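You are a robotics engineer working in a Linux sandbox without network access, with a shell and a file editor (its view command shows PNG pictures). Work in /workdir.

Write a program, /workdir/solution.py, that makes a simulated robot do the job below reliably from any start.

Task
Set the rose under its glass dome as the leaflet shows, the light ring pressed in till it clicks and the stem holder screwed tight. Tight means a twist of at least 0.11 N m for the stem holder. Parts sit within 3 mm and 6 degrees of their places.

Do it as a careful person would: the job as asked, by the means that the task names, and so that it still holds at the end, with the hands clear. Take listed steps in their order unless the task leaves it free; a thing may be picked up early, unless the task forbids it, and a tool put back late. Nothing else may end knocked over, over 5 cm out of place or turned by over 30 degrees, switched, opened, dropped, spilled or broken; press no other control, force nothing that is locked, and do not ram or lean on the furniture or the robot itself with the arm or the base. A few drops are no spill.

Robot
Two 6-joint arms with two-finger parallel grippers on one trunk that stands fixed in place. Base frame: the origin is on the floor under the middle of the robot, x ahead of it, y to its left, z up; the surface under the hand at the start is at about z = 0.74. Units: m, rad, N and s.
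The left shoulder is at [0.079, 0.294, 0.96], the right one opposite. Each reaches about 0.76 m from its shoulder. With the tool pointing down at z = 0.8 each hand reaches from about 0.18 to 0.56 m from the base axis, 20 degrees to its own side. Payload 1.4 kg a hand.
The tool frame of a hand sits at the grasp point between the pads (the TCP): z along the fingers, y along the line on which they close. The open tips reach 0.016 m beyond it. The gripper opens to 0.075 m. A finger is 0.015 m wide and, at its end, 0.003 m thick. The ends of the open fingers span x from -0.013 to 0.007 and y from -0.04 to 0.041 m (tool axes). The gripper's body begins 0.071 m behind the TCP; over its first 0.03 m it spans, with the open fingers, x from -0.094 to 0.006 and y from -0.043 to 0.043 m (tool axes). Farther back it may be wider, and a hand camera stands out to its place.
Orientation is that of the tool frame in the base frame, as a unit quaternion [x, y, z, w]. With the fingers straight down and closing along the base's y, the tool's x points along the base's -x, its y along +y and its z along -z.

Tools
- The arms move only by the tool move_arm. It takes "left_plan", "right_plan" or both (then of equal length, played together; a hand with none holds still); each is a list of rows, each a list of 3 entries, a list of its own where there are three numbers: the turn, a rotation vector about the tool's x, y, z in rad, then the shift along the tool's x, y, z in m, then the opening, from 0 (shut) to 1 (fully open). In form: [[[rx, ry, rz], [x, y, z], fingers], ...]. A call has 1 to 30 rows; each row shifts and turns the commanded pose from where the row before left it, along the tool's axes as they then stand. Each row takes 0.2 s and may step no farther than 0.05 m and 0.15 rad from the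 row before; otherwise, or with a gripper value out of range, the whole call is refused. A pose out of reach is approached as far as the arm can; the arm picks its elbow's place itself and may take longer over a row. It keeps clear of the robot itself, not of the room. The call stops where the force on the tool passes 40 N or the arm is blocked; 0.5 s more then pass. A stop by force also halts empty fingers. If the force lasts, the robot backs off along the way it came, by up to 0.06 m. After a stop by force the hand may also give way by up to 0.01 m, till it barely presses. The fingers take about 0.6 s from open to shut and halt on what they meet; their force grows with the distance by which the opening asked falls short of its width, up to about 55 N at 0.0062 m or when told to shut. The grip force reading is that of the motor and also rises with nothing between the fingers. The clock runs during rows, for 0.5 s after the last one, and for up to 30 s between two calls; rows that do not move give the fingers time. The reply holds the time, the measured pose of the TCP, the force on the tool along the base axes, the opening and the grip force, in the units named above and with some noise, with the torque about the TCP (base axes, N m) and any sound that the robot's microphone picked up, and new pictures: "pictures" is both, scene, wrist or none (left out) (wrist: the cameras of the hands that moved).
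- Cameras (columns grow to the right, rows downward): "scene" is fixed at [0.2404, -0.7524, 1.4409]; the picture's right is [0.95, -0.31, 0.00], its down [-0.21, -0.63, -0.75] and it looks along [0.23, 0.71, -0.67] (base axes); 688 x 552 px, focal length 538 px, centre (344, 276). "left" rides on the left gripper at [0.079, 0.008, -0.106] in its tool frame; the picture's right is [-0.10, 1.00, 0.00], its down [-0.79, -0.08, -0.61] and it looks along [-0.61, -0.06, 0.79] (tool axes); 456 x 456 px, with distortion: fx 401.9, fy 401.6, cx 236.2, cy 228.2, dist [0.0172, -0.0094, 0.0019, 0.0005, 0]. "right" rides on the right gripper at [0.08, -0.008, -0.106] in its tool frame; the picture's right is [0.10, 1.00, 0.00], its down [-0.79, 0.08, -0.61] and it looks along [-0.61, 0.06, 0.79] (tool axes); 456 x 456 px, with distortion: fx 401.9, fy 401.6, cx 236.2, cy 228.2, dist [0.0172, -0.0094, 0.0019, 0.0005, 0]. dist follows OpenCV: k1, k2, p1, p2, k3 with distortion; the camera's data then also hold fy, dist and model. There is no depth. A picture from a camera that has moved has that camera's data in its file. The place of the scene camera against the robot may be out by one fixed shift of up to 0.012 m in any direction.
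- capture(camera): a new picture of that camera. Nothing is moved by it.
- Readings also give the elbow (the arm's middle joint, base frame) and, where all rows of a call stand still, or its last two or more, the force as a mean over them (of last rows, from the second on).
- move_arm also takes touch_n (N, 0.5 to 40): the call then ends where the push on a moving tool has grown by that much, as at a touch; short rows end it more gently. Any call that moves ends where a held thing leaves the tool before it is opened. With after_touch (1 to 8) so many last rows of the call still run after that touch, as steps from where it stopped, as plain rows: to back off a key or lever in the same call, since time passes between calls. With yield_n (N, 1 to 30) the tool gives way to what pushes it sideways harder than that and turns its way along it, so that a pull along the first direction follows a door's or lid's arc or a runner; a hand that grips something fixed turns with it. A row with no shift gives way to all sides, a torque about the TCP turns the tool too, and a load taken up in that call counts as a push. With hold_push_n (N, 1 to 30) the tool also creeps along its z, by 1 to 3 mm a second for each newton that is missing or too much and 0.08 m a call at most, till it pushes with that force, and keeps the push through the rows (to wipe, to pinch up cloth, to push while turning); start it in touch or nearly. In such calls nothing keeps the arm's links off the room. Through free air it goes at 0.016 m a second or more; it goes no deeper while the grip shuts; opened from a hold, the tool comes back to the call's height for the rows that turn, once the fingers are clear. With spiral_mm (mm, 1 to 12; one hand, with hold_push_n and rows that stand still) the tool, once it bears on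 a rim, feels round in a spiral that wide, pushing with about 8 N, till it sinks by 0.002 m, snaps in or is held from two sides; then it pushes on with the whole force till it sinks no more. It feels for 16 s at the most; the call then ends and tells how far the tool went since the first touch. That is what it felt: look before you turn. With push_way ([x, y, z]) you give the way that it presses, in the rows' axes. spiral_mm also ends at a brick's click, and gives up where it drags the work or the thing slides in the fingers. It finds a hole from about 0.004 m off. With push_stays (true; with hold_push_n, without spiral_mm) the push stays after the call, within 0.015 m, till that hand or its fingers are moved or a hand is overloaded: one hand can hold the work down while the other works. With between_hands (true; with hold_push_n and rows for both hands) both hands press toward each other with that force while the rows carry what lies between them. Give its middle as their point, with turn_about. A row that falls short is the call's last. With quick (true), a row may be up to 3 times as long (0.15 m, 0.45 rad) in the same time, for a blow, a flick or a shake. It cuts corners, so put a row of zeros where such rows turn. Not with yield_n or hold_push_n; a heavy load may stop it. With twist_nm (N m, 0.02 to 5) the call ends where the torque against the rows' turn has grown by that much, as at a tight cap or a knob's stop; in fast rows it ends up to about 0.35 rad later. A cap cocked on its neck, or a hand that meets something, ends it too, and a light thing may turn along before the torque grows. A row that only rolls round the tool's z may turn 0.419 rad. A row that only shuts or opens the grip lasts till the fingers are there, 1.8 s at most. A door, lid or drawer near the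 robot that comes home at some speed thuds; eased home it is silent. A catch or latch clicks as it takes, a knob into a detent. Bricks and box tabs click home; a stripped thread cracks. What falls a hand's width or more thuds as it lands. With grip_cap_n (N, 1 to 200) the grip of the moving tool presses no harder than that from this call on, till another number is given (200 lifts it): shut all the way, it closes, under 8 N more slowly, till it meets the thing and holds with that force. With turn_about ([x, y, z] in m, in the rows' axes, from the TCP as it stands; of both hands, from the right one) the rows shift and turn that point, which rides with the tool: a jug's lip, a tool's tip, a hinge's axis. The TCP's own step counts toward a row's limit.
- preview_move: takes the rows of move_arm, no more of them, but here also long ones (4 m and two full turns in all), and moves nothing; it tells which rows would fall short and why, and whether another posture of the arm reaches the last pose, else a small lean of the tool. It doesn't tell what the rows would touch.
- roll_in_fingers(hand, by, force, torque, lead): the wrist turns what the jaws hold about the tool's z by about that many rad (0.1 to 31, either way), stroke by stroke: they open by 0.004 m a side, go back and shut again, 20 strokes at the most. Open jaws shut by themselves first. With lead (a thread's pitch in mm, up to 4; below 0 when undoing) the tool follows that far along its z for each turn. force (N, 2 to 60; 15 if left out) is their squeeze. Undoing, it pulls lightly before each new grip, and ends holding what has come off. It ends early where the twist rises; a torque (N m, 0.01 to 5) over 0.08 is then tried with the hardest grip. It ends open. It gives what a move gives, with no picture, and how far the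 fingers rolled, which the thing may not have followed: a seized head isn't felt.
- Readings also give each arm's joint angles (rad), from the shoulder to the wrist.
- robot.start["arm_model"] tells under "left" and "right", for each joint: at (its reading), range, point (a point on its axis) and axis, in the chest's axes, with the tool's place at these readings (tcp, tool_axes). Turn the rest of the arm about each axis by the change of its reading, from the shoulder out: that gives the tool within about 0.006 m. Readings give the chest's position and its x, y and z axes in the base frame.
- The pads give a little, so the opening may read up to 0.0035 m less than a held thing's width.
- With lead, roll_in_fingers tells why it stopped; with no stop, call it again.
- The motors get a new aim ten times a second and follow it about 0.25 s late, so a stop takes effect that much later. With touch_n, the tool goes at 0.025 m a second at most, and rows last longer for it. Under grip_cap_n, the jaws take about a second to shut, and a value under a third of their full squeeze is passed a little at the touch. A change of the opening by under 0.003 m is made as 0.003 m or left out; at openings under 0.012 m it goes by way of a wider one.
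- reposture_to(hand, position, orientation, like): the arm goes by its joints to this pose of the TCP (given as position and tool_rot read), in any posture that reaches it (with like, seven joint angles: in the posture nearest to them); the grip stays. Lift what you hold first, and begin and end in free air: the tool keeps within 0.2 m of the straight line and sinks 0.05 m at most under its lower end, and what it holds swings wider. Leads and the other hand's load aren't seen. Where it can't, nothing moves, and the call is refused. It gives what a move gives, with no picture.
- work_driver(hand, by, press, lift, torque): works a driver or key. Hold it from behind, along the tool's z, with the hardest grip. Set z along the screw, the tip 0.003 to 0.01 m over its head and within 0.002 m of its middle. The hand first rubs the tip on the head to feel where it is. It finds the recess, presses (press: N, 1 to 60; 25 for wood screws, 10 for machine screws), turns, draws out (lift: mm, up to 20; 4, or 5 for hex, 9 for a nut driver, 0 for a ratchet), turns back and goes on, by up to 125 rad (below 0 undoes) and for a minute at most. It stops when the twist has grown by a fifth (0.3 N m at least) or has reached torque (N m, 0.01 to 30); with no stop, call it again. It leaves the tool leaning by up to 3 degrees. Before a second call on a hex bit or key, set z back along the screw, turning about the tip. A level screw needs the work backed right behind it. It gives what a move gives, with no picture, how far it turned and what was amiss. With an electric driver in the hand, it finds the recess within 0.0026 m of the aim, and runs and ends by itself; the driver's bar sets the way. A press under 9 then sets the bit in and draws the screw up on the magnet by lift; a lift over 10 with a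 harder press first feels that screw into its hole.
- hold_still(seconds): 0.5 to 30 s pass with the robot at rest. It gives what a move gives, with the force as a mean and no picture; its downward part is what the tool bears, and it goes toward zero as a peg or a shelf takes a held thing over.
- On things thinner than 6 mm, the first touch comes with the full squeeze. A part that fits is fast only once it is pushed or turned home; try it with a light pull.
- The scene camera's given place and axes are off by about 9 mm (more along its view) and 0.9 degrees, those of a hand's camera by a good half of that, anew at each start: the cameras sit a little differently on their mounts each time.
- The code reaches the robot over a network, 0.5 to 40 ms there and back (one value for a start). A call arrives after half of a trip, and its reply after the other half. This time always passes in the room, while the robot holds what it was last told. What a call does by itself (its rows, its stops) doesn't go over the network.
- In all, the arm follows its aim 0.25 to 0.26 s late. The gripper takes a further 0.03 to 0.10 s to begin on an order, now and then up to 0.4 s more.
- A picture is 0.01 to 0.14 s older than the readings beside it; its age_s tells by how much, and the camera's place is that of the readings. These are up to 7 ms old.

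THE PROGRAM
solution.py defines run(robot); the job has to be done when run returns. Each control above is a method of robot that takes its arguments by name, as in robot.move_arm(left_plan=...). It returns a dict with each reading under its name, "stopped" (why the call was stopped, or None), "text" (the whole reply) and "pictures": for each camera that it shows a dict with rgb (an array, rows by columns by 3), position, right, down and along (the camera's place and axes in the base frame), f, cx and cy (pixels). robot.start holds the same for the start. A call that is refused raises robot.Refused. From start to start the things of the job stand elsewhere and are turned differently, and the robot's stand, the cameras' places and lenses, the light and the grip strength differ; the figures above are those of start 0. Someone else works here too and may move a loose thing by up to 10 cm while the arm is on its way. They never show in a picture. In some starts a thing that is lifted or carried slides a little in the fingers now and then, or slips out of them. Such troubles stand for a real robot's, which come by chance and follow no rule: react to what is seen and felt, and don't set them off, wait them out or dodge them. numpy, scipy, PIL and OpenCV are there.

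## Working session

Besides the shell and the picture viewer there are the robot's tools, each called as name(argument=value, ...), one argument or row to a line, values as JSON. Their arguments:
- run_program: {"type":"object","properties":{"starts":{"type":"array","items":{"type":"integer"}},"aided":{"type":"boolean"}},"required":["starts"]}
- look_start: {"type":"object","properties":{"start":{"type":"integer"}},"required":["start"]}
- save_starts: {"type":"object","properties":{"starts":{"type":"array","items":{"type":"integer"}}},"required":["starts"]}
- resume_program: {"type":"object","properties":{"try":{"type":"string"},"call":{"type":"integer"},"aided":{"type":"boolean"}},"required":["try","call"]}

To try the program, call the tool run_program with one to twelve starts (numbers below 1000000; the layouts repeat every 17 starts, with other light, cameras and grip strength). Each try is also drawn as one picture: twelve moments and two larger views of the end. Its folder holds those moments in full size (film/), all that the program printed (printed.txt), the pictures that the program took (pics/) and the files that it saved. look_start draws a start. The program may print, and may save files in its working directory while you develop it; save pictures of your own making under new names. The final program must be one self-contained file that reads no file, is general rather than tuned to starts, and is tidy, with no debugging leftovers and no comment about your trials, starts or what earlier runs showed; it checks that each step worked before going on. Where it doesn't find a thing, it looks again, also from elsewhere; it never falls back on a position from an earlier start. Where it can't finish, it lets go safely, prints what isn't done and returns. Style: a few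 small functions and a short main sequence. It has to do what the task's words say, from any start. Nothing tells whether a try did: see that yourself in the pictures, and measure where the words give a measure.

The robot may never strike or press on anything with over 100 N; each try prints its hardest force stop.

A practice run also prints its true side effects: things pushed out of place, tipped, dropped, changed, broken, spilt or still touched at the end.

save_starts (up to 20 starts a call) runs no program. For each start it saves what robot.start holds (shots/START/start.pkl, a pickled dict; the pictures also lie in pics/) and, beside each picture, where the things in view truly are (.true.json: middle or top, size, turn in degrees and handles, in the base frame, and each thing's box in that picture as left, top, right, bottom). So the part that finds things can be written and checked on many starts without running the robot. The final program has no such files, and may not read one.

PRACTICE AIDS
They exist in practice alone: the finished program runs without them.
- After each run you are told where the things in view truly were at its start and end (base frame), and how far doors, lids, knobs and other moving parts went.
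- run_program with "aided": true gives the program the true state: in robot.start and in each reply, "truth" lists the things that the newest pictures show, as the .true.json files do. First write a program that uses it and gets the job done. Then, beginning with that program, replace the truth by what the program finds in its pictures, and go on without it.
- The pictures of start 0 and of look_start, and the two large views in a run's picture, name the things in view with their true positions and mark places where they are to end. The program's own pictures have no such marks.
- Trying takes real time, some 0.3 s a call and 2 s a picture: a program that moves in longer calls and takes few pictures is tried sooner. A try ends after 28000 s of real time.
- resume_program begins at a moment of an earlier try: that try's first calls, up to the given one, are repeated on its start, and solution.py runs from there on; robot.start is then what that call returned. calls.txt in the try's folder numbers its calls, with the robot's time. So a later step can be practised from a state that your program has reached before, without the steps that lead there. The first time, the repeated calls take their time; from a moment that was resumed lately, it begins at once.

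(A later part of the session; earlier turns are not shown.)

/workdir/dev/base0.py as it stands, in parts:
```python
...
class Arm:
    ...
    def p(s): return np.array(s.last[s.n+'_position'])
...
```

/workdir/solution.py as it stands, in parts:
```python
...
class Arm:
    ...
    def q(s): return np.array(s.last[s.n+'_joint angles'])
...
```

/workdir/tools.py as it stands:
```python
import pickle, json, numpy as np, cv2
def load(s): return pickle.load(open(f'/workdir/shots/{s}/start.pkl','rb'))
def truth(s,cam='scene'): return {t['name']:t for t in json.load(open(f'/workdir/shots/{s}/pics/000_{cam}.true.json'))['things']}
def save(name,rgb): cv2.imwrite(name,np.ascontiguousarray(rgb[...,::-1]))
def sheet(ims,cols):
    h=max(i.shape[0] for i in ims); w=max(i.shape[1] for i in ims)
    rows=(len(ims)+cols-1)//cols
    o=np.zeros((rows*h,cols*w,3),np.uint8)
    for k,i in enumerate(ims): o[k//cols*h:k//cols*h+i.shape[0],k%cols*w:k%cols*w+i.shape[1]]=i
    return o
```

```bash
cd /workdir; ls runs/003_start6 runs/003_start6/*/ | head -70; head -c 9000 runs/003_start6/printed.txt | cut -c1-330; head -5 runs/003_start6/calls.txt
```

```text
runs/003_start6:
a0.pkl
calls.txt
film
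film.png
h0.pkl
l0.pkl
l1.pkl
n0.pkl
n1.pkl
p0.pkl
p1.pkl
p2.pkl
p3.pkl
p4.pkl
pics
printed.txt
s0.pkl
solution.py

runs/003_start6/film/:
00_0s.png
01_5s.png
02_15s.png
03_20s.png
04_25s.png
05_30s.png
06_41s.png
07_47s.png
08_52s.png
09_58s.png
10_69s.png
11_72s.png

runs/003_start6/pics/:
000_left.json
000_left.png
000_right.json
000_right.png
000_scene.json
000_scene.png
002_left.json
002_left.png
067_left.json
067_left.png
070_left.json
070_left.png
074_left.json
074_left.png
077_left.json
077_left.png
081_left.json
081_left.png
084_left.json
084_left.png
088_left.json
088_left.png
093_left.json
093_left.png
097_left.json
097_left.png
103_right.json
103_right.png
106_right.json
106_right.png
/workdir/runs/003_start6 ['.link', 'solution.py', 'printed.txt', 'pics'] 2 ['Refused', 'start']
{'marble plinth': {'name': 'marble plinth', 'centre': [0.39, 0.2, 0.767], 'size': [0.136, 0.136, 0.054], 'yaw': -16.0, 'tilt': 0, 'foot_top_z': [0.74, 0.793]}, 'moss cushion': {'name': 'moss cushion', 'centre': [0.53, 0.358, 0.752], 'size': [0.037, 0.037, 0.024], 'yaw': -129.0, 'tilt': 0, 'foot_top_z': [0.74, 0.764]}, 'leaf spri
clock: 0.7
left_position: [0.3123, 0.2423, 0.9657]
left_tool_rot: [0.003, 1.0, -0.003, 0.003]
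left_contact_force: [0.2, 0.7, 0.3]
left_mean force: [0.06, -0.01, -0.01]
left_wrist_torque: [-0.01, -0.04, 0.0]
left_gripper_width: 0.0749
left_gripper_force: 0.1
left_joint angles: [0.19, 0.108, 0.0, 1.766, 1.26, 1.566, 0.183]
left_elbow: [0.108, 0.291, 1.222]
right_position: [0.2937, -0.4051, 0.964]
right_tool_rot: [0.005, 1.0, -0.002, -0.006]
right_contact_force: [0.5, 0.4, -0.5]
right_mean force: [0.26, 0.14, 0.01]
right_wrist_torque: [0.03, 0.03, 0.03]
right_gripper_width: 0.0749
right_gripper_force: 0.1
right_joint angles: [-0.358, 0.105, 0.0, 1.78, 1.265, 1.58, -0.347]
right_elbow: [0.1049, -0.317, 1.223]
left joints allow a turn about the tool's z of: [2.269, -1.92]
chest position: [0.0001, 0.0002, 0.96]
chest axes: [[1.0, 0.0, 0.0], [0.0, 1.0, 0.0], [0.0, 0.0, 1.0]]
dict_keys(['stopped', 'text', 'taken', 'truth', 'pictures', 'arm'])
taken
0 10 [10.2045  0.3998  0.2973] [2.2, -0.2, 0.0] 1.5
0 5 [5.7056 0.4316 0.0095] [2.1, -1.0, 0.4] 2.2
0 2 [ 0.9957 -0.3108  0.3032] [2.1, -0.2, 0.1] 2.9
0 1 [ 1.2963 -0.3162 -0.0982] [1.4, 0.0, 0.4] 3.6
0 1 [ 0.6024  0.1928 -0.0012] [2.8, 0.4, 0.5] 4.3
0 1 [ 1.2971 -0.2148  0.2034] [1.5, -1.1, 0.7] 5.1
0 0.5 [ 0.6901 -0.6139 -0.6977] [2.5, -0.4, 0.5] 5.8
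0 0.5 [0.406  0.4976 0.397 ] [1.2, -0.5, -0.1] 6.5
0 0.5 [ 0.7985 -0.109   0.1022] [2.0, 0.5, 0.7] 7.2
0 -0.5 [ 0.0998 -0.0006  0.1002] [1.5, 0.2, 1.4] 7.9
0 -0.5 [-0.2004  0.0036  0.1996] [-0.3, 1.3, 0.0] 8.7
0 -0.5 [-0.1     0.0012 -0.    ] [-0.1, 0.2, -0.5] 9.4
0 -1 [-1.5008  0.4078 -1.1964] [-1.7, 0.4, -0.7] 10.1
0 -1 [-0.2004 -0.0952  0.401 ] [-1.6, 0.6, -0.5] 10.8
0 -1 [-0.8963  0.3108  0.3   ] [-1.7, 0.3, -0.6] 11.5
0 -2 [-2.6035 -0.2803 -0.1826] [-0.2, 1.2, 0.7] 12.2
0 -5 [-5.1025 -0.4579  0.2335] [-1.4, -0.3, -0.8] 12.9
0 -10 [-11.5003  -0.2534   0.1402] [-0.6, -0.9, -0.4] 13.7
1 10 [-1.6207  8.3942 -0.3479] [0.0, -0.6, -0.4] 14.4
1 5 [0.696  5.5084 0.8504] [1.6, -0.6, -0.7] 15.1
1 2 [-0.2008  2.2996 -0.1076] [0.8, -0.2, -0.4] 15.8
1 1 [0.2012 1.2008 0.194 ] [1.2, -0.5, -0.4] 16.5
1 1 [-0.298   1.0006 -0.0022] [0.1, -0.5, -0.8] 17.2
1 1 [ 0.2008  0.9988 -0.2052] [0.4, 0.2, 0.0] 17.9
1 0.5 [ 0.0002  0.1    -0.0004] [0.6, 0.1, -0.5] 18.7
1 0.5 [-0.2972  0.8014  0.1986] [-1.0, -0.8, 0.3] 19.4
1 0.5 [-0.2     0.8992 -0.3024] [-0.9, 0.5, -0.9] 20.1
1 -0.5 [-0.0006 -0.0004 -0.1   ] [-0.9, 0.4, -0.7] 20.8
1 -0.5 [-0.0012 -0.6988  0.2042] [0.1, 0.0, -0.7] 21.5
1 -0.5 [0. 0. 0.] [0.4, -0.4, 0.4] 22.2
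1 -1 [ 0.1942 -0.7024 -0.1974] [0.7, 0.1, -0.2] 23.0
1 -1 [ 0.0866 -1.4003  0.1078] [-0.1, 0.8, -0.2] 23.7
1 -1 [-0.1006  0.0004 -0.0994] [-0.1, 0.0, -0.3] 24.4
1 -2 [ 0.3728 -2.0048  0.1089] [-0.1, 0.6, -0.6] 25.1
1 -5 [ 0.5104 -5.4112 -0.372 ] [0.0, 0.4, -1.3] 25.8
1 -10 [-0.2813 -9.701  -0.5201] [-1.1, 1.6, -1.4] 26.6
2 10 [ 2.196  -0.2786  8.7017] [-0.6, -0.1, 0.2] 27.3
2 5 [-0.8813 -0.0501  4.9042] [-0.3, 0.0, 1.5] 28.0
2 2 [-0.4879  0.0219  2.0029] [-1.3, 0.1, 0.1] 28.7
2 1 [-0.1957  0.008   0.7012] [0.7, -0.1, 0.0] 29.4
2 1 [-0.1957 -0.1888  1.1027] [0.4, -0.8, -0.3] 30.1
2 1 [1.01   0.4959 0.992 ] [0.1, -0.2, 0.4] 30.8
2 0.5 [-0.5005 -0.1916  0.3046] [0.5, 0.3, 0.9] 31.6
2 0.5 [-0.3975 -0.1888  0.8039] [-0.9, 0.3, 0.6] 32.3
2 0.5 [ 0.6002 -0.2996  1.1   ] [0.6, 0.1, 0.8] 33.0
2 -0.5 [-0.0988  0.1012 -0.0004] [0.3, 0.5, 0.8] 33.7
2 -0.5 [ 0.0008  0.0992 -0.1008] [-1.9, -1.0, -1.4] 34.4
2 -0.5 [0. 0. 0.] [-2.1, 0.2, 0.9] 35.1
2 -1 [-0.6042 -0.0968 -0.4956] [-1.3, 0.7, -0.7] 35.9
2 -1 [-0.2006  0.1    -0.2996] [-0.9, 0.8, -1.2] 36.6
2 -1 [-0.5186 -0.7016 -1.0903] [-0.5, 0.7, -0.9] 37.3
2 -2 [ 0.4891  0.2796 -1.8063] [-0.5, 0.1, -1.2] 38.0
2 -5 [-0.8385 -0.2261 -4.4917] [0.5, -0.1, -0.1] 38.7
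2 -10 [-0.2907  0.2465 -9.3992] [0.8, 0.5, -1.3] 39.4
left go 0 t 41.1 err mm [-3.1  0.9  4.2] deg [-0.3438  0.3438 -0.3438] F [0.0, 0.5, 1.3] None
left go 1 t 41.9 err mm [-0.4 -0.2 -0.4] deg [-0.2292  0.2292  0.2292] F [0.8, 0.7, 1.0] None
left go 0 t 43.2 err mm [ 9.94   -1.6    -5.4438] deg [ 0.6314 -2.9952  0.8074] F [-1.8, 0.8, -0.1] None
left go 1 t 43.9 err mm [-4.76    0.9     3.9562] deg [ 0.2019  1.5674 -0.1579] F [-0.2, 0.5, 0.7] None
left go 0 t 45.9 err mm [-14.9549   2.9      0.348 ] deg [ 0.205   4.0313 -1.0114] F [1.1, 0.0, -0.9] None
left go 1 t 46.7 err mm [ 7.9451 -2.8     2.248 ] deg [-0.4053 -2.1517  0.2687] F [0.6, 0.1, 0.9] None
left go 0 t 49.3 err mm [ 3.1247 -0.9492  0.1   ] deg [-0.5129 -1.4168  1.5012] F [-1.4, 0.5, 0.0] None
left go 1 t 50.0 err mm [ 0.3247 -0.6492  0.8   ] deg [ 0.0093  0.2562 -0.5016] F [-1.6, 0.3, 0.0] None
left go 0 t 51.2 err mm [ 3.2914 -0.813  -1.8   ] deg [ 0.3017 -0.1648  0.3218] F [1.0, 0.7, 0.1] None
left go 1 t 51.9 err mm [-2.4086  2.687   1.5   ] deg [ 0.2655  0.2469 -0.5016] F [1.6, -0.1, -0.5] None
left go 0 t 54.2 err mm [-3.3  0.6  1.3] deg [-0.      0.8021 -1.7187] F [-1.9, 0.1, 0.6] None
left go 1 t 55.1 err mm [0.4 0.  0.4] deg [-0.     -0.1146  0.6875] F [0.0, -1.0, -0.8] None
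left go 0 t 56.8 err mm [ 9.1  1.5 -2.1] deg [-0.3437 -2.177   0.2292] F [-1.6, -0.6, -0.8] None
left go 1 t 57.5 err mm [-3.7 -0.9  1.4] deg [-0.      1.0313  0.1146] F [1.2, 0.5, -0.3] None
left go 0 t 58.9 err mm [ 46.4   0.9 -45.3] deg [-1.0328 -9.9839 -0.    ] F [-4.3, 0.8, -1.2] None
left go 1 t 59.7 err mm [ 38.4   1.1 -44.9] deg [-0.9178 -8.4895 -0.    ] F [1.7, -0.9, -0.9] None
left go 0 t 61.2 err mm [20.9 28.5 -1.9] deg [-3.7024 -3.5911  6.3709] F [-14.1, 3.7, -7.0] None
left go 1 t 62.0 err mm [ 5.2 23.3 -8.5] deg [-2.4006 -0.5064  4.7655] F [-4.2, 1.6, -4.7] None
left go 0 t 62.8 err mm [  6.7  22.2 -79.8] deg [-2.8165 -1.739   4.7267] F [-10.2, 2.4, -3.5] None
left go 1 t 63.5 err mm [  5.3  22.4 -88.3] deg [-2.4214 -0.7503  4.6442] F [-30.8, 9.0, -13.7] None
left go 0 t 65.2 err mm [ 88.  -69.   -0.1] deg [-0.1147 -3.0962 -6.4217] F [0.9, -0.1, -0.5] None
left go 1 t 66.5 err mm [-28.9   5.7  21. ] deg [1.3761 6.8806 0.344 ] F [1.3, 0.0, -0.1] None
right go 0 t 68.8 err mm [-3.7828 -1.8793  0.8   ] deg [0.1409 0.6005 0.8697] F [-1.3, -0.4, 0.6] None
right go 1 t 69.5 err mm [ 1.6172  1.6207 -1.    ] deg [ 0.1476 -0.2095 -0.2802] F [-2.0, -0.1, 0.3] None
right go 0 t 70.9 err mm [-7.531  -3.0506 -1.1483] deg [-1.0638  2.3875 -0.4335] F [0.2, -0.2, 0.8] None
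right go 1 t 71.6 err mm [ 5.769   1.2494 -0.3483] deg [ 0.7192 -1.592  -0.4354] F [0.2, 0.2, -0.8] None
1 0.7 s move_arm
2 0.8 s capture
3 1.5 s move_arm
4 2.2 s move_arm
5 2.9 s move_arm
```

```bash
cd /workdir; python3 -c "
from tools import *
ims=[]
for t in ['a0','p0','p1','p2','p3','p4','h0','s0','l0','l1','n0','n1']:
    o=pickle.load(open(f'runs/003_start6/{t}.pkl','rb')); p=list(o['pictures'].values())[0]; ims.append(p['rgb'])
save('tmp/a.png',sheet(ims,4))
"
```

```text
(no output)
```

View /workdir/tmp/a.png

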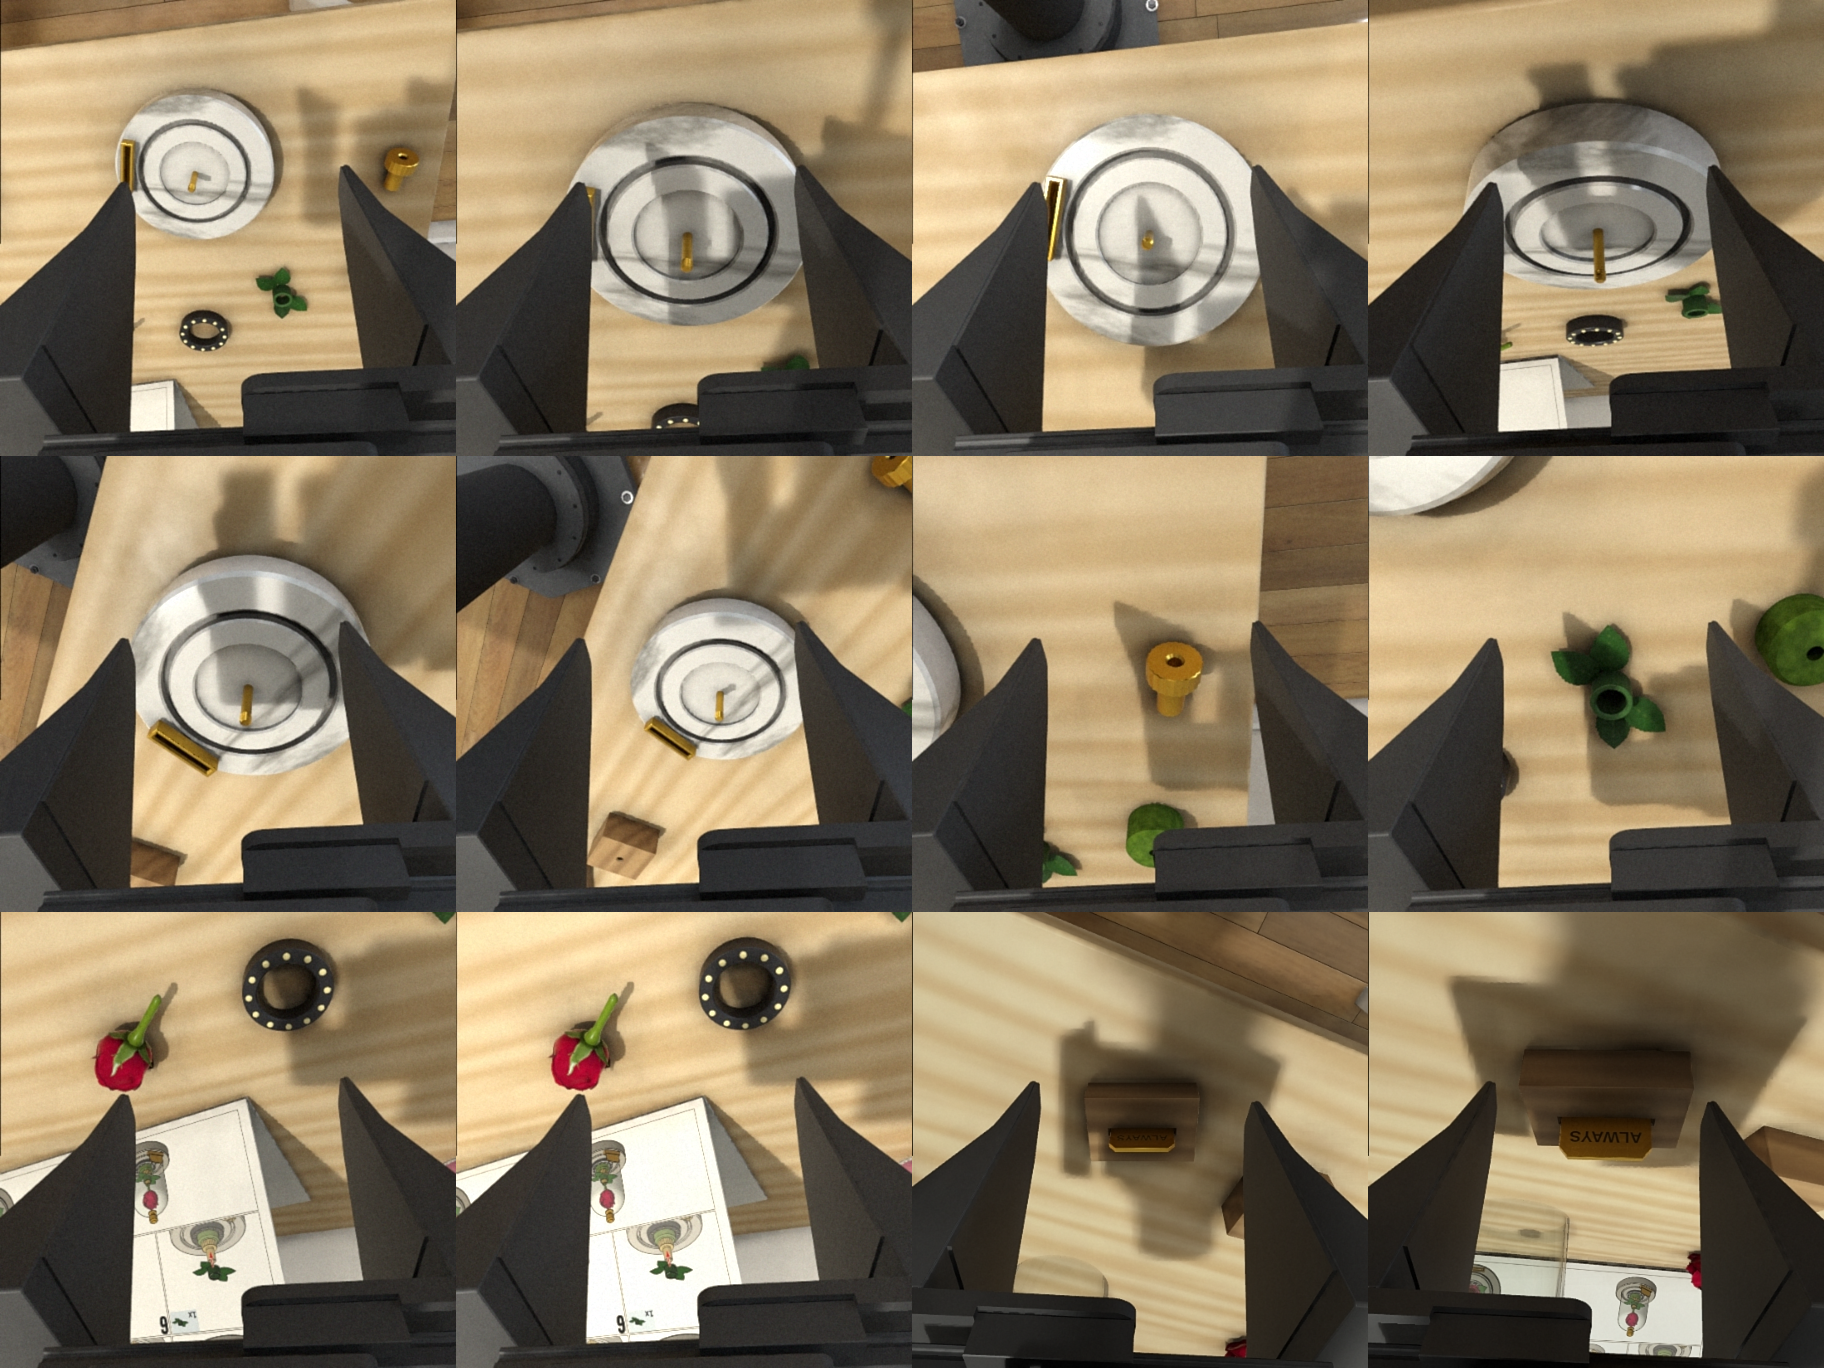

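View /workdir/runs/003_start6/film.png

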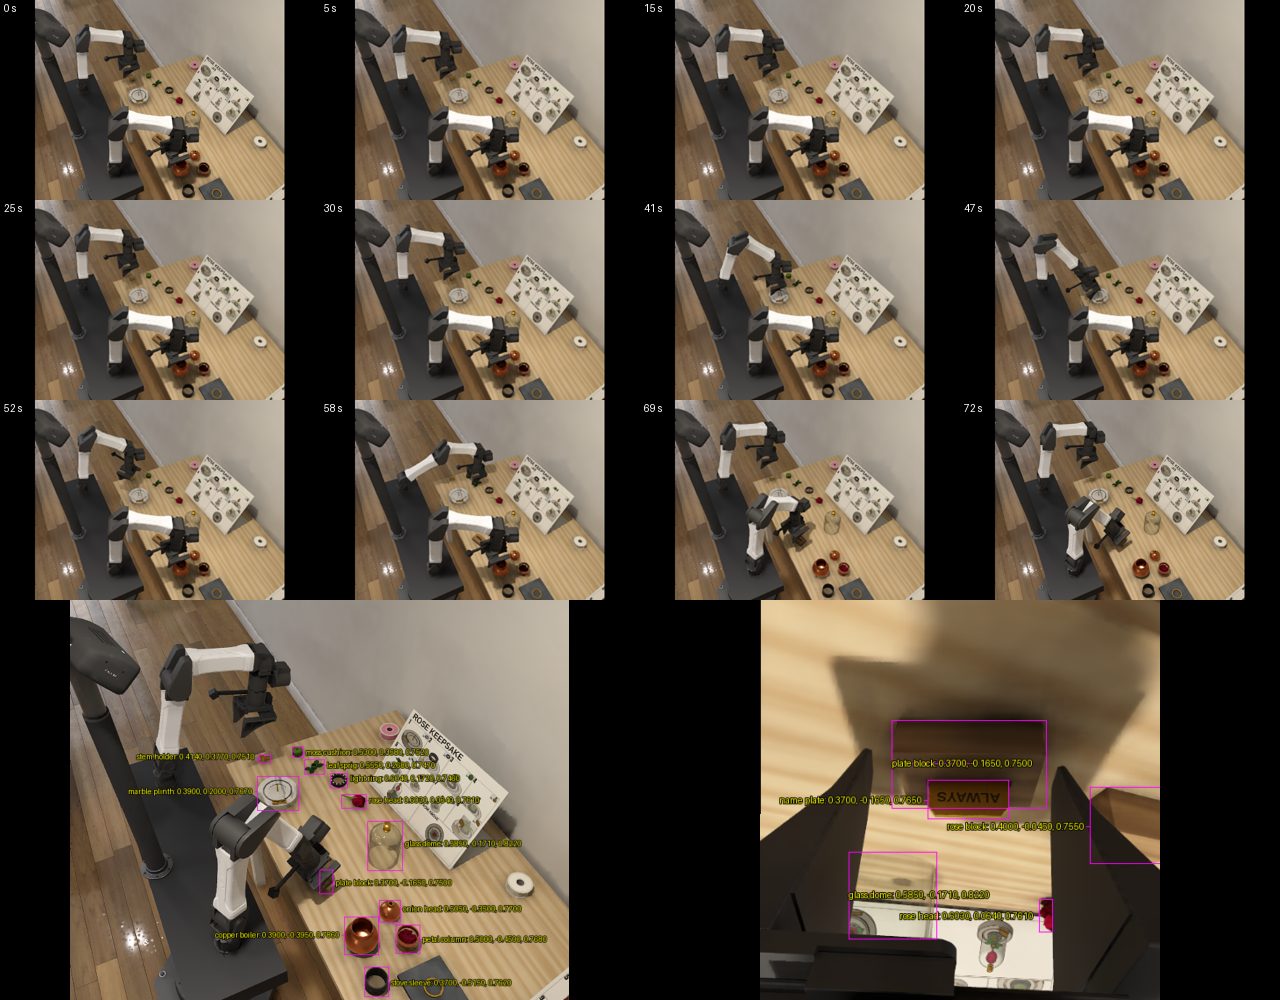

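```bash
cd /workdir; cat >> tools.py <<'E'
from scipy.spatial.transform import Rotation as Rot
np.set_printoptions(precision=4,suppress=True,linewidth=160)
def camK(p): return np.array([[p['f'],0,p['cx']],[0,p.get('fy',p['f']),p['cy']],[0,0,1.]]), np.array(p.get('dist',np.zeros(5)),float)
def camR(p):
    R=np.array([p['right'],p['down'],p['along']]).T
    return Rot.from_matrix(R).as_matrix()
def proj(p,X,R=None,t=None):
    K,D=camK(p); R=camR(p) if R is None else R; t=p['position'] if t is None else t
    Xc=(np.atleast_2d(X)-t)@R
    return cv2.projectPoints(Xc.reshape(-1,1,3),np.zeros(3),np.zeros(3),K,D)[0].reshape(-1,2)
def zoom(im,k): return cv2.resize(im,None,fx=k,fy=k,interpolation=cv2.INTER_CUBIC)
E
python3 -c "
from tools import *
for s in range(0,17):
  d=load(s)
  for c in ['left','right','scene']:
    p=d['pictures'][c]; out=[]
    for n,t in truth(s,c).items():
        if 'box' in t and n in('light ring','moss cushion','rose block','stem holder','plate block'):
            b=np.array(t['box']); 
            if b.min()>0 and b.max()<455: out.append(np.round((b[:2]+b[2:])/2-proj(p,t['centre'])[0]).astype(int).tolist())
    print(s,c,out,end=' | ')
  print()
for s in range(8):
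  d=load(s)
  for h in ['left','right']:
    p=d['pictures'][h]; R=Rot.from_quat(d[h+'_tool_rot']).as_matrix()
    print(h,R.T@(p['position']-d[h+'_position']),R.T@p['along'],R.T@p['right'],p['f'],p['cx'],p['cy'],p['rgb'].shape,d['pictures']['scene']['f'],d['pictures']['scene']['rgb'].shape)
"
```

```text
0 left [[-31, 11], [-30, 18]] | 0 right [[-7, 5], [-7, 3], [-6, 9]] | 0 scene [[-12, -3], [-11, -7], [-11, -8], [-10, -8], [-10, -11]] | 
1 left [[-34, 14], [-36, 18]] | 1 right [[-1, -7], [-8, -6]] | 1 scene [[-8, -21], [-7, -23], [-7, -23], [-9, -22]] | 
2 left [[16, -6], [-1, -9]] | 2 right [[25, -1]] | 2 scene [[-10, -24], [-8, -23]] | 
3 left [[10, 7], [12, 5], [11, 7]] | 3 right [[21, 1], [16, -3]] | 3 scene [[-7, -9], [-7, -9], [-7, -10], [-7, -10]] | 
4 left [[17, 9], [20, 12]] | 4 right [[32, -2], [26, 3]] | 4 scene [[-1, 12], [0, 11]] | 
5 left [[-11, -1], [-14, -1]] | 5 right [[-17, -28]] | 5 scene [[1, -9], [2, -10], [2, -6], [6, -7]] | 
6 left [[-1, 23], [-1, 16]] | 6 right [] | 6 scene [[0, 9], [1, 9], [-1, 10], [2, 10]] | 
7 left [[2, -7], [-1, -5], [0, -9]] | 7 right [[5, -17], [-5, -13], [-6, -1]] | 7 scene [[3, -4], [1, -4], [0, -7], [-8, 4]] | 
8 left [[-8, 8], [0, 1]] | 8 right [[-21, -1], [-20, -3], [-21, -2]] | 8 scene [[5, -14], [4, -15], [7, -16], [5, -15]] | 
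9 left [[-6, 1], [-1, 2]] | 9 right [[-14, -2], [-16, 0], [-13, 5], [-22, 0]] | 9 scene [[-5, 1], [-4, 0]] | 
10 left [[0, 20], [-2, 21], [-6, 15], [-14, 12]] | 10 right [[-7, -18], [-5, -13]] | 10 scene [[9, -3], [8, -1], [6, -3], [10, -2], [12, -3]] | 
11 left [[17, 5], [13, 6]] | 11 right [[-14, -3], [-13, 5], [-8, 1]] | 11 scene [[4, -1], [7, -1]] | 
12 left [[10, -7], [4, -12]] | 12 right [[15, 14]] | 12 scene [[-4, -9], [1, -9], [2, -9], [4, -10]] | 
13 left [[13, -18], [4, -23]] | 13 right [[-8, -20], [-10, -9]] | 13 scene [[5, 8], [6, 4], [3, 7], [2, 6]] | 
14 left [[18, -9], [5, -4]] | 14 right [[15, 3], [10, -6]] | 14 scene [[1, -2], [0, -2], [-1, 0], [2, -3]] | 
15 left [[-17, 21], [-20, 17], [-13, 17]] | 15 right [[26, -22], [16, -18], [7, -11]] | 15 scene [[13, 0]] | 
16 left [[-18, -4], [-14, 0]] | 16 right [[15, 18], [4, 20], [12, -6], [2, -17]] | 16 scene [[4, -12], [3, -13], [1, -15]] | 
left [ 0.0794  0.008  -0.1072] [-0.6086 -0.0589  0.7913] [-0.0984  0.9951 -0.0016] 401.9 236.2 228.2 (456, 456, 3) 538.5 (552, 688, 3)
right [ 0.0793 -0.008  -0.1062] [-0.6088  0.06    0.7911] [0.0984 0.9952 0.0002] 401.9 236.2 228.2 (456, 456, 3) 538.5 (552, 688, 3)
left [ 0.0788  0.0083 -0.1073] [-0.609  -0.0599  0.7909] [-0.0987  0.9952 -0.0006] 401.9 236.2 228.2 (456, 456, 3) 758.3 (552, 688, 3)
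right [ 0.0799 -0.0082 -0.106 ] [-0.6089  0.0609  0.7909] [ 0.0964  0.9954 -0.0024] 401.9 236.2 228.2 (456, 456, 3) 758.3 (552, 688, 3)
left [ 0.0791  0.0083 -0.1073] [-0.6097 -0.0599  0.7903] [-0.0984  0.9952 -0.0005] 401.9 236.2 228.2 (456, 456, 3) 758.3 (552, 688, 3)
right [ 0.0803 -0.0078 -0.1062] [-0.6092  0.0594  0.7909] [0.097  0.9953 0.    ] 401.9 236.2 228.2 (456, 456, 3) 758.3 (552, 688, 3)
left [ 0.0797  0.0085 -0.1068] [-0.6092 -0.0614  0.7906] [-0.0971  0.9953  0.0025] 401.9 236.2 228.2 (456, 456, 3) 719.1 (552, 688, 3)
right [ 0.0793 -0.0079 -0.106 ] [-0.6098  0.059   0.7904] [0.0977 0.9953 0.0009] 401.9 236.2 228.2 (456, 456, 3) 719.1 (552, 688, 3)
left [ 0.0798  0.0075 -0.1069] [-0.6094 -0.0606  0.7906] [-0.0991  0.9951  0.0001] 401.9 236.2 228.2 (456, 456, 3) 676.5 (552, 688, 3)
right [ 0.0791 -0.0073 -0.1061] [-0.6089  0.0601  0.7909] [ 0.0968  0.9953 -0.0011] 401.9 236.2 228.2 (456, 456, 3) 676.5 (552, 688, 3)
left [ 0.0787  0.0078 -0.1072] [-0.6086 -0.0597  0.7912] [-0.0974  0.9952  0.0002] 401.9 236.2 228.2 (456, 456, 3) 682.7 (552, 688, 3)
right [ 0.0807 -0.0075 -0.1053] [-0.6076  0.06    0.7921] [ 0.0977  0.9952 -0.0004] 401.9 236.2 228.2 (456, 456, 3) 682.7 (552, 688, 3)
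left [ 0.0797  0.0072 -0.1073] [-0.6091 -0.0607  0.7908] [-0.0985  0.9951  0.0005] 401.9 236.2 228.2 (456, 456, 3) 758.3 (552, 688, 3)
right [ 0.0792 -0.0069 -0.1059] [-0.6084  0.059   0.7913] [0.0978 0.9952 0.001 ] 401.9 236.2 228.2 (456, 456, 3) 758.3 (552, 688, 3)
left [ 0.0788  0.0081 -0.1069] [-0.6089 -0.0604  0.791 ] [-0.0976  0.9952  0.001 ] 401.9 236.2 228.2 (456, 456, 3) 758.3 (552, 688, 3)
right [ 0.0804 -0.0077 -0.106 ] [-0.6097  0.0603  0.7904] [ 0.0982  0.9952 -0.0001] 401.9 236.2 228.2 (456, 456, 3) 758.3 (552, 688, 3)
```

```bash
cd /workdir; python3 -c "
from tools import *
def g(t): return list(pickle.load(open(f'runs/003_start6/{t}.pkl','rb'))['pictures'].values())[0]['rgb']
ims=[zoom(g('p1')[105:355,115:365],3),zoom(g('p3')[95:345,125:375],3),zoom(g('p2')[80:330,100:350],3),sheet([zoom(g('h0')[160:285,200:325],3),zoom(g('s0')[165:290,175:300],3),zoom(g('l0')[70:195,70:195],3),zoom(g('l0')[10:135,225:350],3)],2)]
save('tmp/a.png',sheet(ims,2))
"
```

```text
(no output)
```

View /workdir/tmp/a.png

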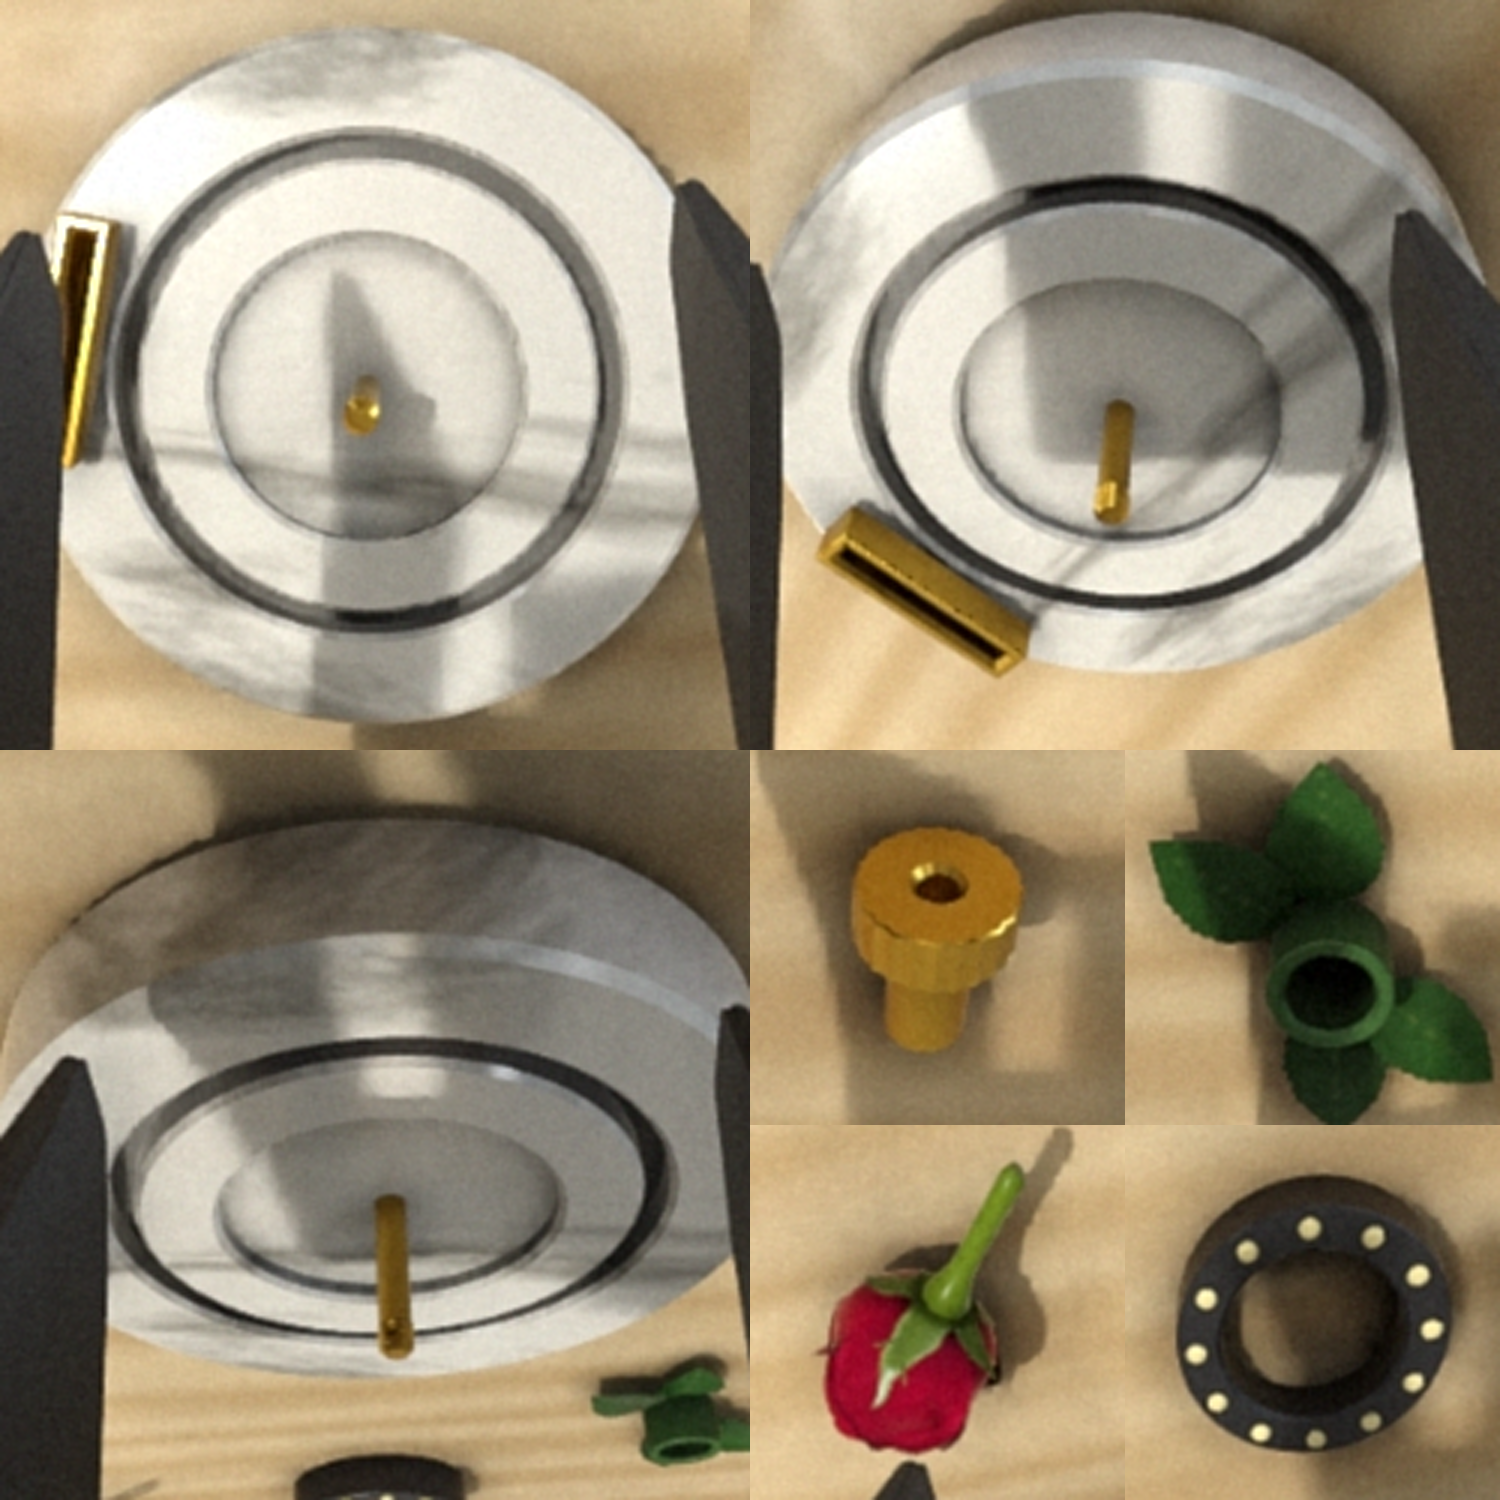

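```bash
cd /workdir; cat > dev/base1.py <<'E'
import numpy as np, pickle, time, os
from scipy.spatial.transform import Rotation as Rot
np.set_printoptions(precision=4,suppress=True,linewidth=160)
def rv(v): return Rot.from_rotvec(v).as_matrix()
def pose(R=np.eye(3),p=(0,0,0)):
    T=np.eye(4); T[:3,:3]=R; T[:3,3]=p; return T
inv=np.linalg.inv
DOWN=np.diag([-1.,1,-1])
def rx(a): c,s=np.cos(a),np.sin(a); return np.array([[1,0,0],[0,c,-s],[0,s,c]])
def ry(a): c,s=np.cos(a),np.sin(a); return np.array([[c,0,s],[0,1,0],[-s,0,c]])
def rz(a): c,s=np.cos(a),np.sin(a); return np.array([[c,-s,0],[s,c,0],[0,0,1]])
def tool_rot(yaw,tilt,side=0): return rz(yaw)@ry(-tilt)@rx(side)@DOWN
LO=np.array([-2.5,-1.536,-1.536,-3.107,-1.536,-2.059]); HI=np.array([2.5,2.059,1.483,-.035,1.536,2.059])
def links(side,q):
    T=pose(rz(q[0]),[.06,.3*side,.96]); out=[T]
    for R,p in ((ry(q[1]),(.02,0,0)),(ry(q[2]),(0,0,.264)),(ry(q[3]),(.245,0,.06)),(rx(q[4]),(0,0,-.074)),(rz(q[5]),(0,0,0)),(DOWN,(-.044,0,-.1663))):
        T=T@pose(R,p); out.append(T)
    return out
def fk(side,q): return links(side,q)[-1]
def ik(side,T):
    w=T[:3,:3]@[-.044,0,-.1663]+T[:3,3]-[.06,.3*side,.96]
    q1=np.arctan2(w[1],w[0]); R=rz(-q1)@T[:3,:3]@DOWN
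    q5=-np.arcsin(np.clip(R[1,2],-1,1)); ph=np.arctan2(R[0,2],R[2,2]); q6=np.arctan2(R[1,0],R[1,1])
    r=np.hypot(w[0],w[1])-.02+.074*np.sin(ph); z=w[2]+.074*np.cos(ph)
    a,b=.264,np.hypot(.245,.06); d=np.hypot(r,z)
    c=(d*d-a*a-b*b)/(2*a*b)
    if abs(c)>.995: return None
    e=np.arccos(c); q2=np.arctan2(r,z)-np.arctan2(b*np.sin(e),a+b*c); q3=e-np.arctan2(.245,.06)
    return np.array([q1,q2,q3,ph-q2-q3,q5,q6])
def margin(q): return -1 if q is None else min((q-LO).min(),(HI-q).min())
def campose(p): return pose(Rot.from_matrix(np.array([p['right'],p['down'],p['along']]).T).as_matrix(),p['position'])
class Arm:
    def __init__(s,robot,name):
        s.r=robot; s.n=name; s.side=1 if name=='left' else -1; s.last=robot.start; s.open=1.0; s.cmd=s.T
    @property
    def T(s): return pose(Rot.from_quat(s.last[s.n+'_tool_rot']).as_matrix(),s.last[s.n+'_position'])
    def call(s,rows,**k):
        s.last=s.r.move_arm(**{s.n+'_plan':rows},**k); return s.last
    def follow(s,Ts,still=0,**k):
        rows=[]
        for T in Ts:
            D=inv(s.cmd)@T; rows.append([Rot.from_matrix(D[:3,:3]).as_rotvec().tolist(),D[:3,3].tolist(),s.open]); s.cmd=T
        rows+=[[[0,0,0],[0,0,0],s.open]]*still
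        while rows: s.call(rows[:30],**k); rows=rows[30:]
    def go(s,T,still=2,**k):
        q0,q1=ik(s.side,s.cmd),ik(s.side,T)
        n=int(np.ceil(max(np.abs(q1-q0).sum()/.14,np.linalg.norm(T[:3,3]-s.cmd[:3,3])/.03,1)))
        while True:
            Ts=[fk(s.side,q0+(q1-q0)*i/n) for i in range(n+1)]
            if max(np.linalg.norm(a[:3,3]-b[:3,3]) for a,b in zip(Ts,Ts[1:]))<.045: break
            n+=1
        s.follow(Ts[1:],still,**k)
    def err(s):
        T=s.T; return np.r_[(T[:3,3]-s.cmd[:3,3])*1e3,np.degrees(ik(s.side,T)-ik(s.side,s.cmd))].round(1)
    def snap(s,tag):
        o=s.r.capture(camera=s.n)
        o['arm']=s.last; o['cmd']=s.cmd; o['hand']=s.n
        pickle.dump(o,open(f'{tag}.pkl','wb'))
        return o
E
python3 - <<'E'
import sys; sys.path.insert(0,'dev')
from base1 import *
from tools import load
for s in [0,2]:
  d=load(s)
  for h,sd in [('left',1),('right',-1)]:
    T=pose(Rot.from_quat(d[h+'_tool_rot']).as_matrix(),d[h+'_position']); q=ik(sd,T); print(q,d[h+'_joint angles'],np.abs(fk(sd,q)-T).max())
E
cat dev/base1.py > solution.py; cat >> solution.py <<'E'
def run(robot):
    T={t['name']:t for t in robot.start['truth']}
    c=np.array(T['marble plinth']['centre'])
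    A=Arm(robot,'left' if c[1]>0 else 'right'); B=Arm(robot,'right' if c[1]>0 else 'left')
    B.go(fk(B.side,[.6*B.side,-.3,.4,-.1,0,0]))
    rng=np.random.default_rng(1)
    k=0
    while k<40:
        R=tool_rot(rng.uniform(-1.8,1.8),rng.uniform(-.6,.7),rng.uniform(-.3,.3))
        al=np.array([-.61+rng.uniform(-.1,.25),rng.uniform(-.08,.08),.79]); al/=np.linalg.norm(al)
        p=c-R@(np.array([.079,0,-.106])+al*rng.uniform(.25,.4))
        G=pose(R,p); q=ik(A.side,G)
        if margin(q)<.06 or p[2]<.86 or q[1]<-.9: continue
        q0=ik(A.side,A.cmd); ok=True
        for u in np.linspace(0,1,12):
            M=fk(A.side,q0+(q-q0)*u)
            for pt in ([0,0,.016],[.09,0,-.106],[-.094,.04,-.07],[-.094,-.04,-.07]):
                x=M[:3,:3]@pt+M[:3,3]
                if x[2]<.84 or x[0]<.17 or x[0]>.6: ok=False
                for n in ('glass dome',):
                    if np.hypot(*(x[:2]-T[n]['centre'][:2]))<.12 and x[2]<.95: ok=False
        if not ok: continue
        A.go(G,still=0); e=[A.err()]
        for i in range(3 if k<6 else 1):
            A.follow([],2); e.append(A.err())
        print(k,q.round(2),*e,A.last[A.n+'_contact_force'],A.last['stopped'],sep='\n   ' if k<6 else ' ')
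        A.snap(f'c{k:02d}'); k+=1
    A.go(pose(tool_rot(0,-.3),[.33,.3*A.side,.95]))
    for k,w in enumerate([1,.8,.6,.4,.2,.1,0]):
        A.open=w; A.follow([],6); A.snap(f'f{k}'); print(w,A.last[A.n+'_gripper_width'],A.last[A.n+'_gripper_force'])
E
```

```text
[-0.3208  0.2898 -0.0228 -0.2753  0.0069  0.3108] [0.321, 0.29, 0.0, 1.546, 1.297, 1.58, 0.311] 1.1102230246251565e-16
[ 0.4878  0.1809  0.1134 -0.3024  0.007  -0.4779] [0.489, 0.182, 0.0, 1.682, 1.269, 1.566, 0.478] 2.220446049250313e-16
[-0.743   0.2553 -0.1801 -0.0847 -0.0075  0.7331] [0.742, 0.255, 0.0, 1.391, 1.487, 1.564, 0.731] 6.661338147750939e-16
[ 0.2575  0.1976  0.0929 -0.2969  0.0087 -0.2475] [0.258, 0.199, 0.0, 1.663, 1.274, 1.562, 0.248] 2.220446049250313e-16
```

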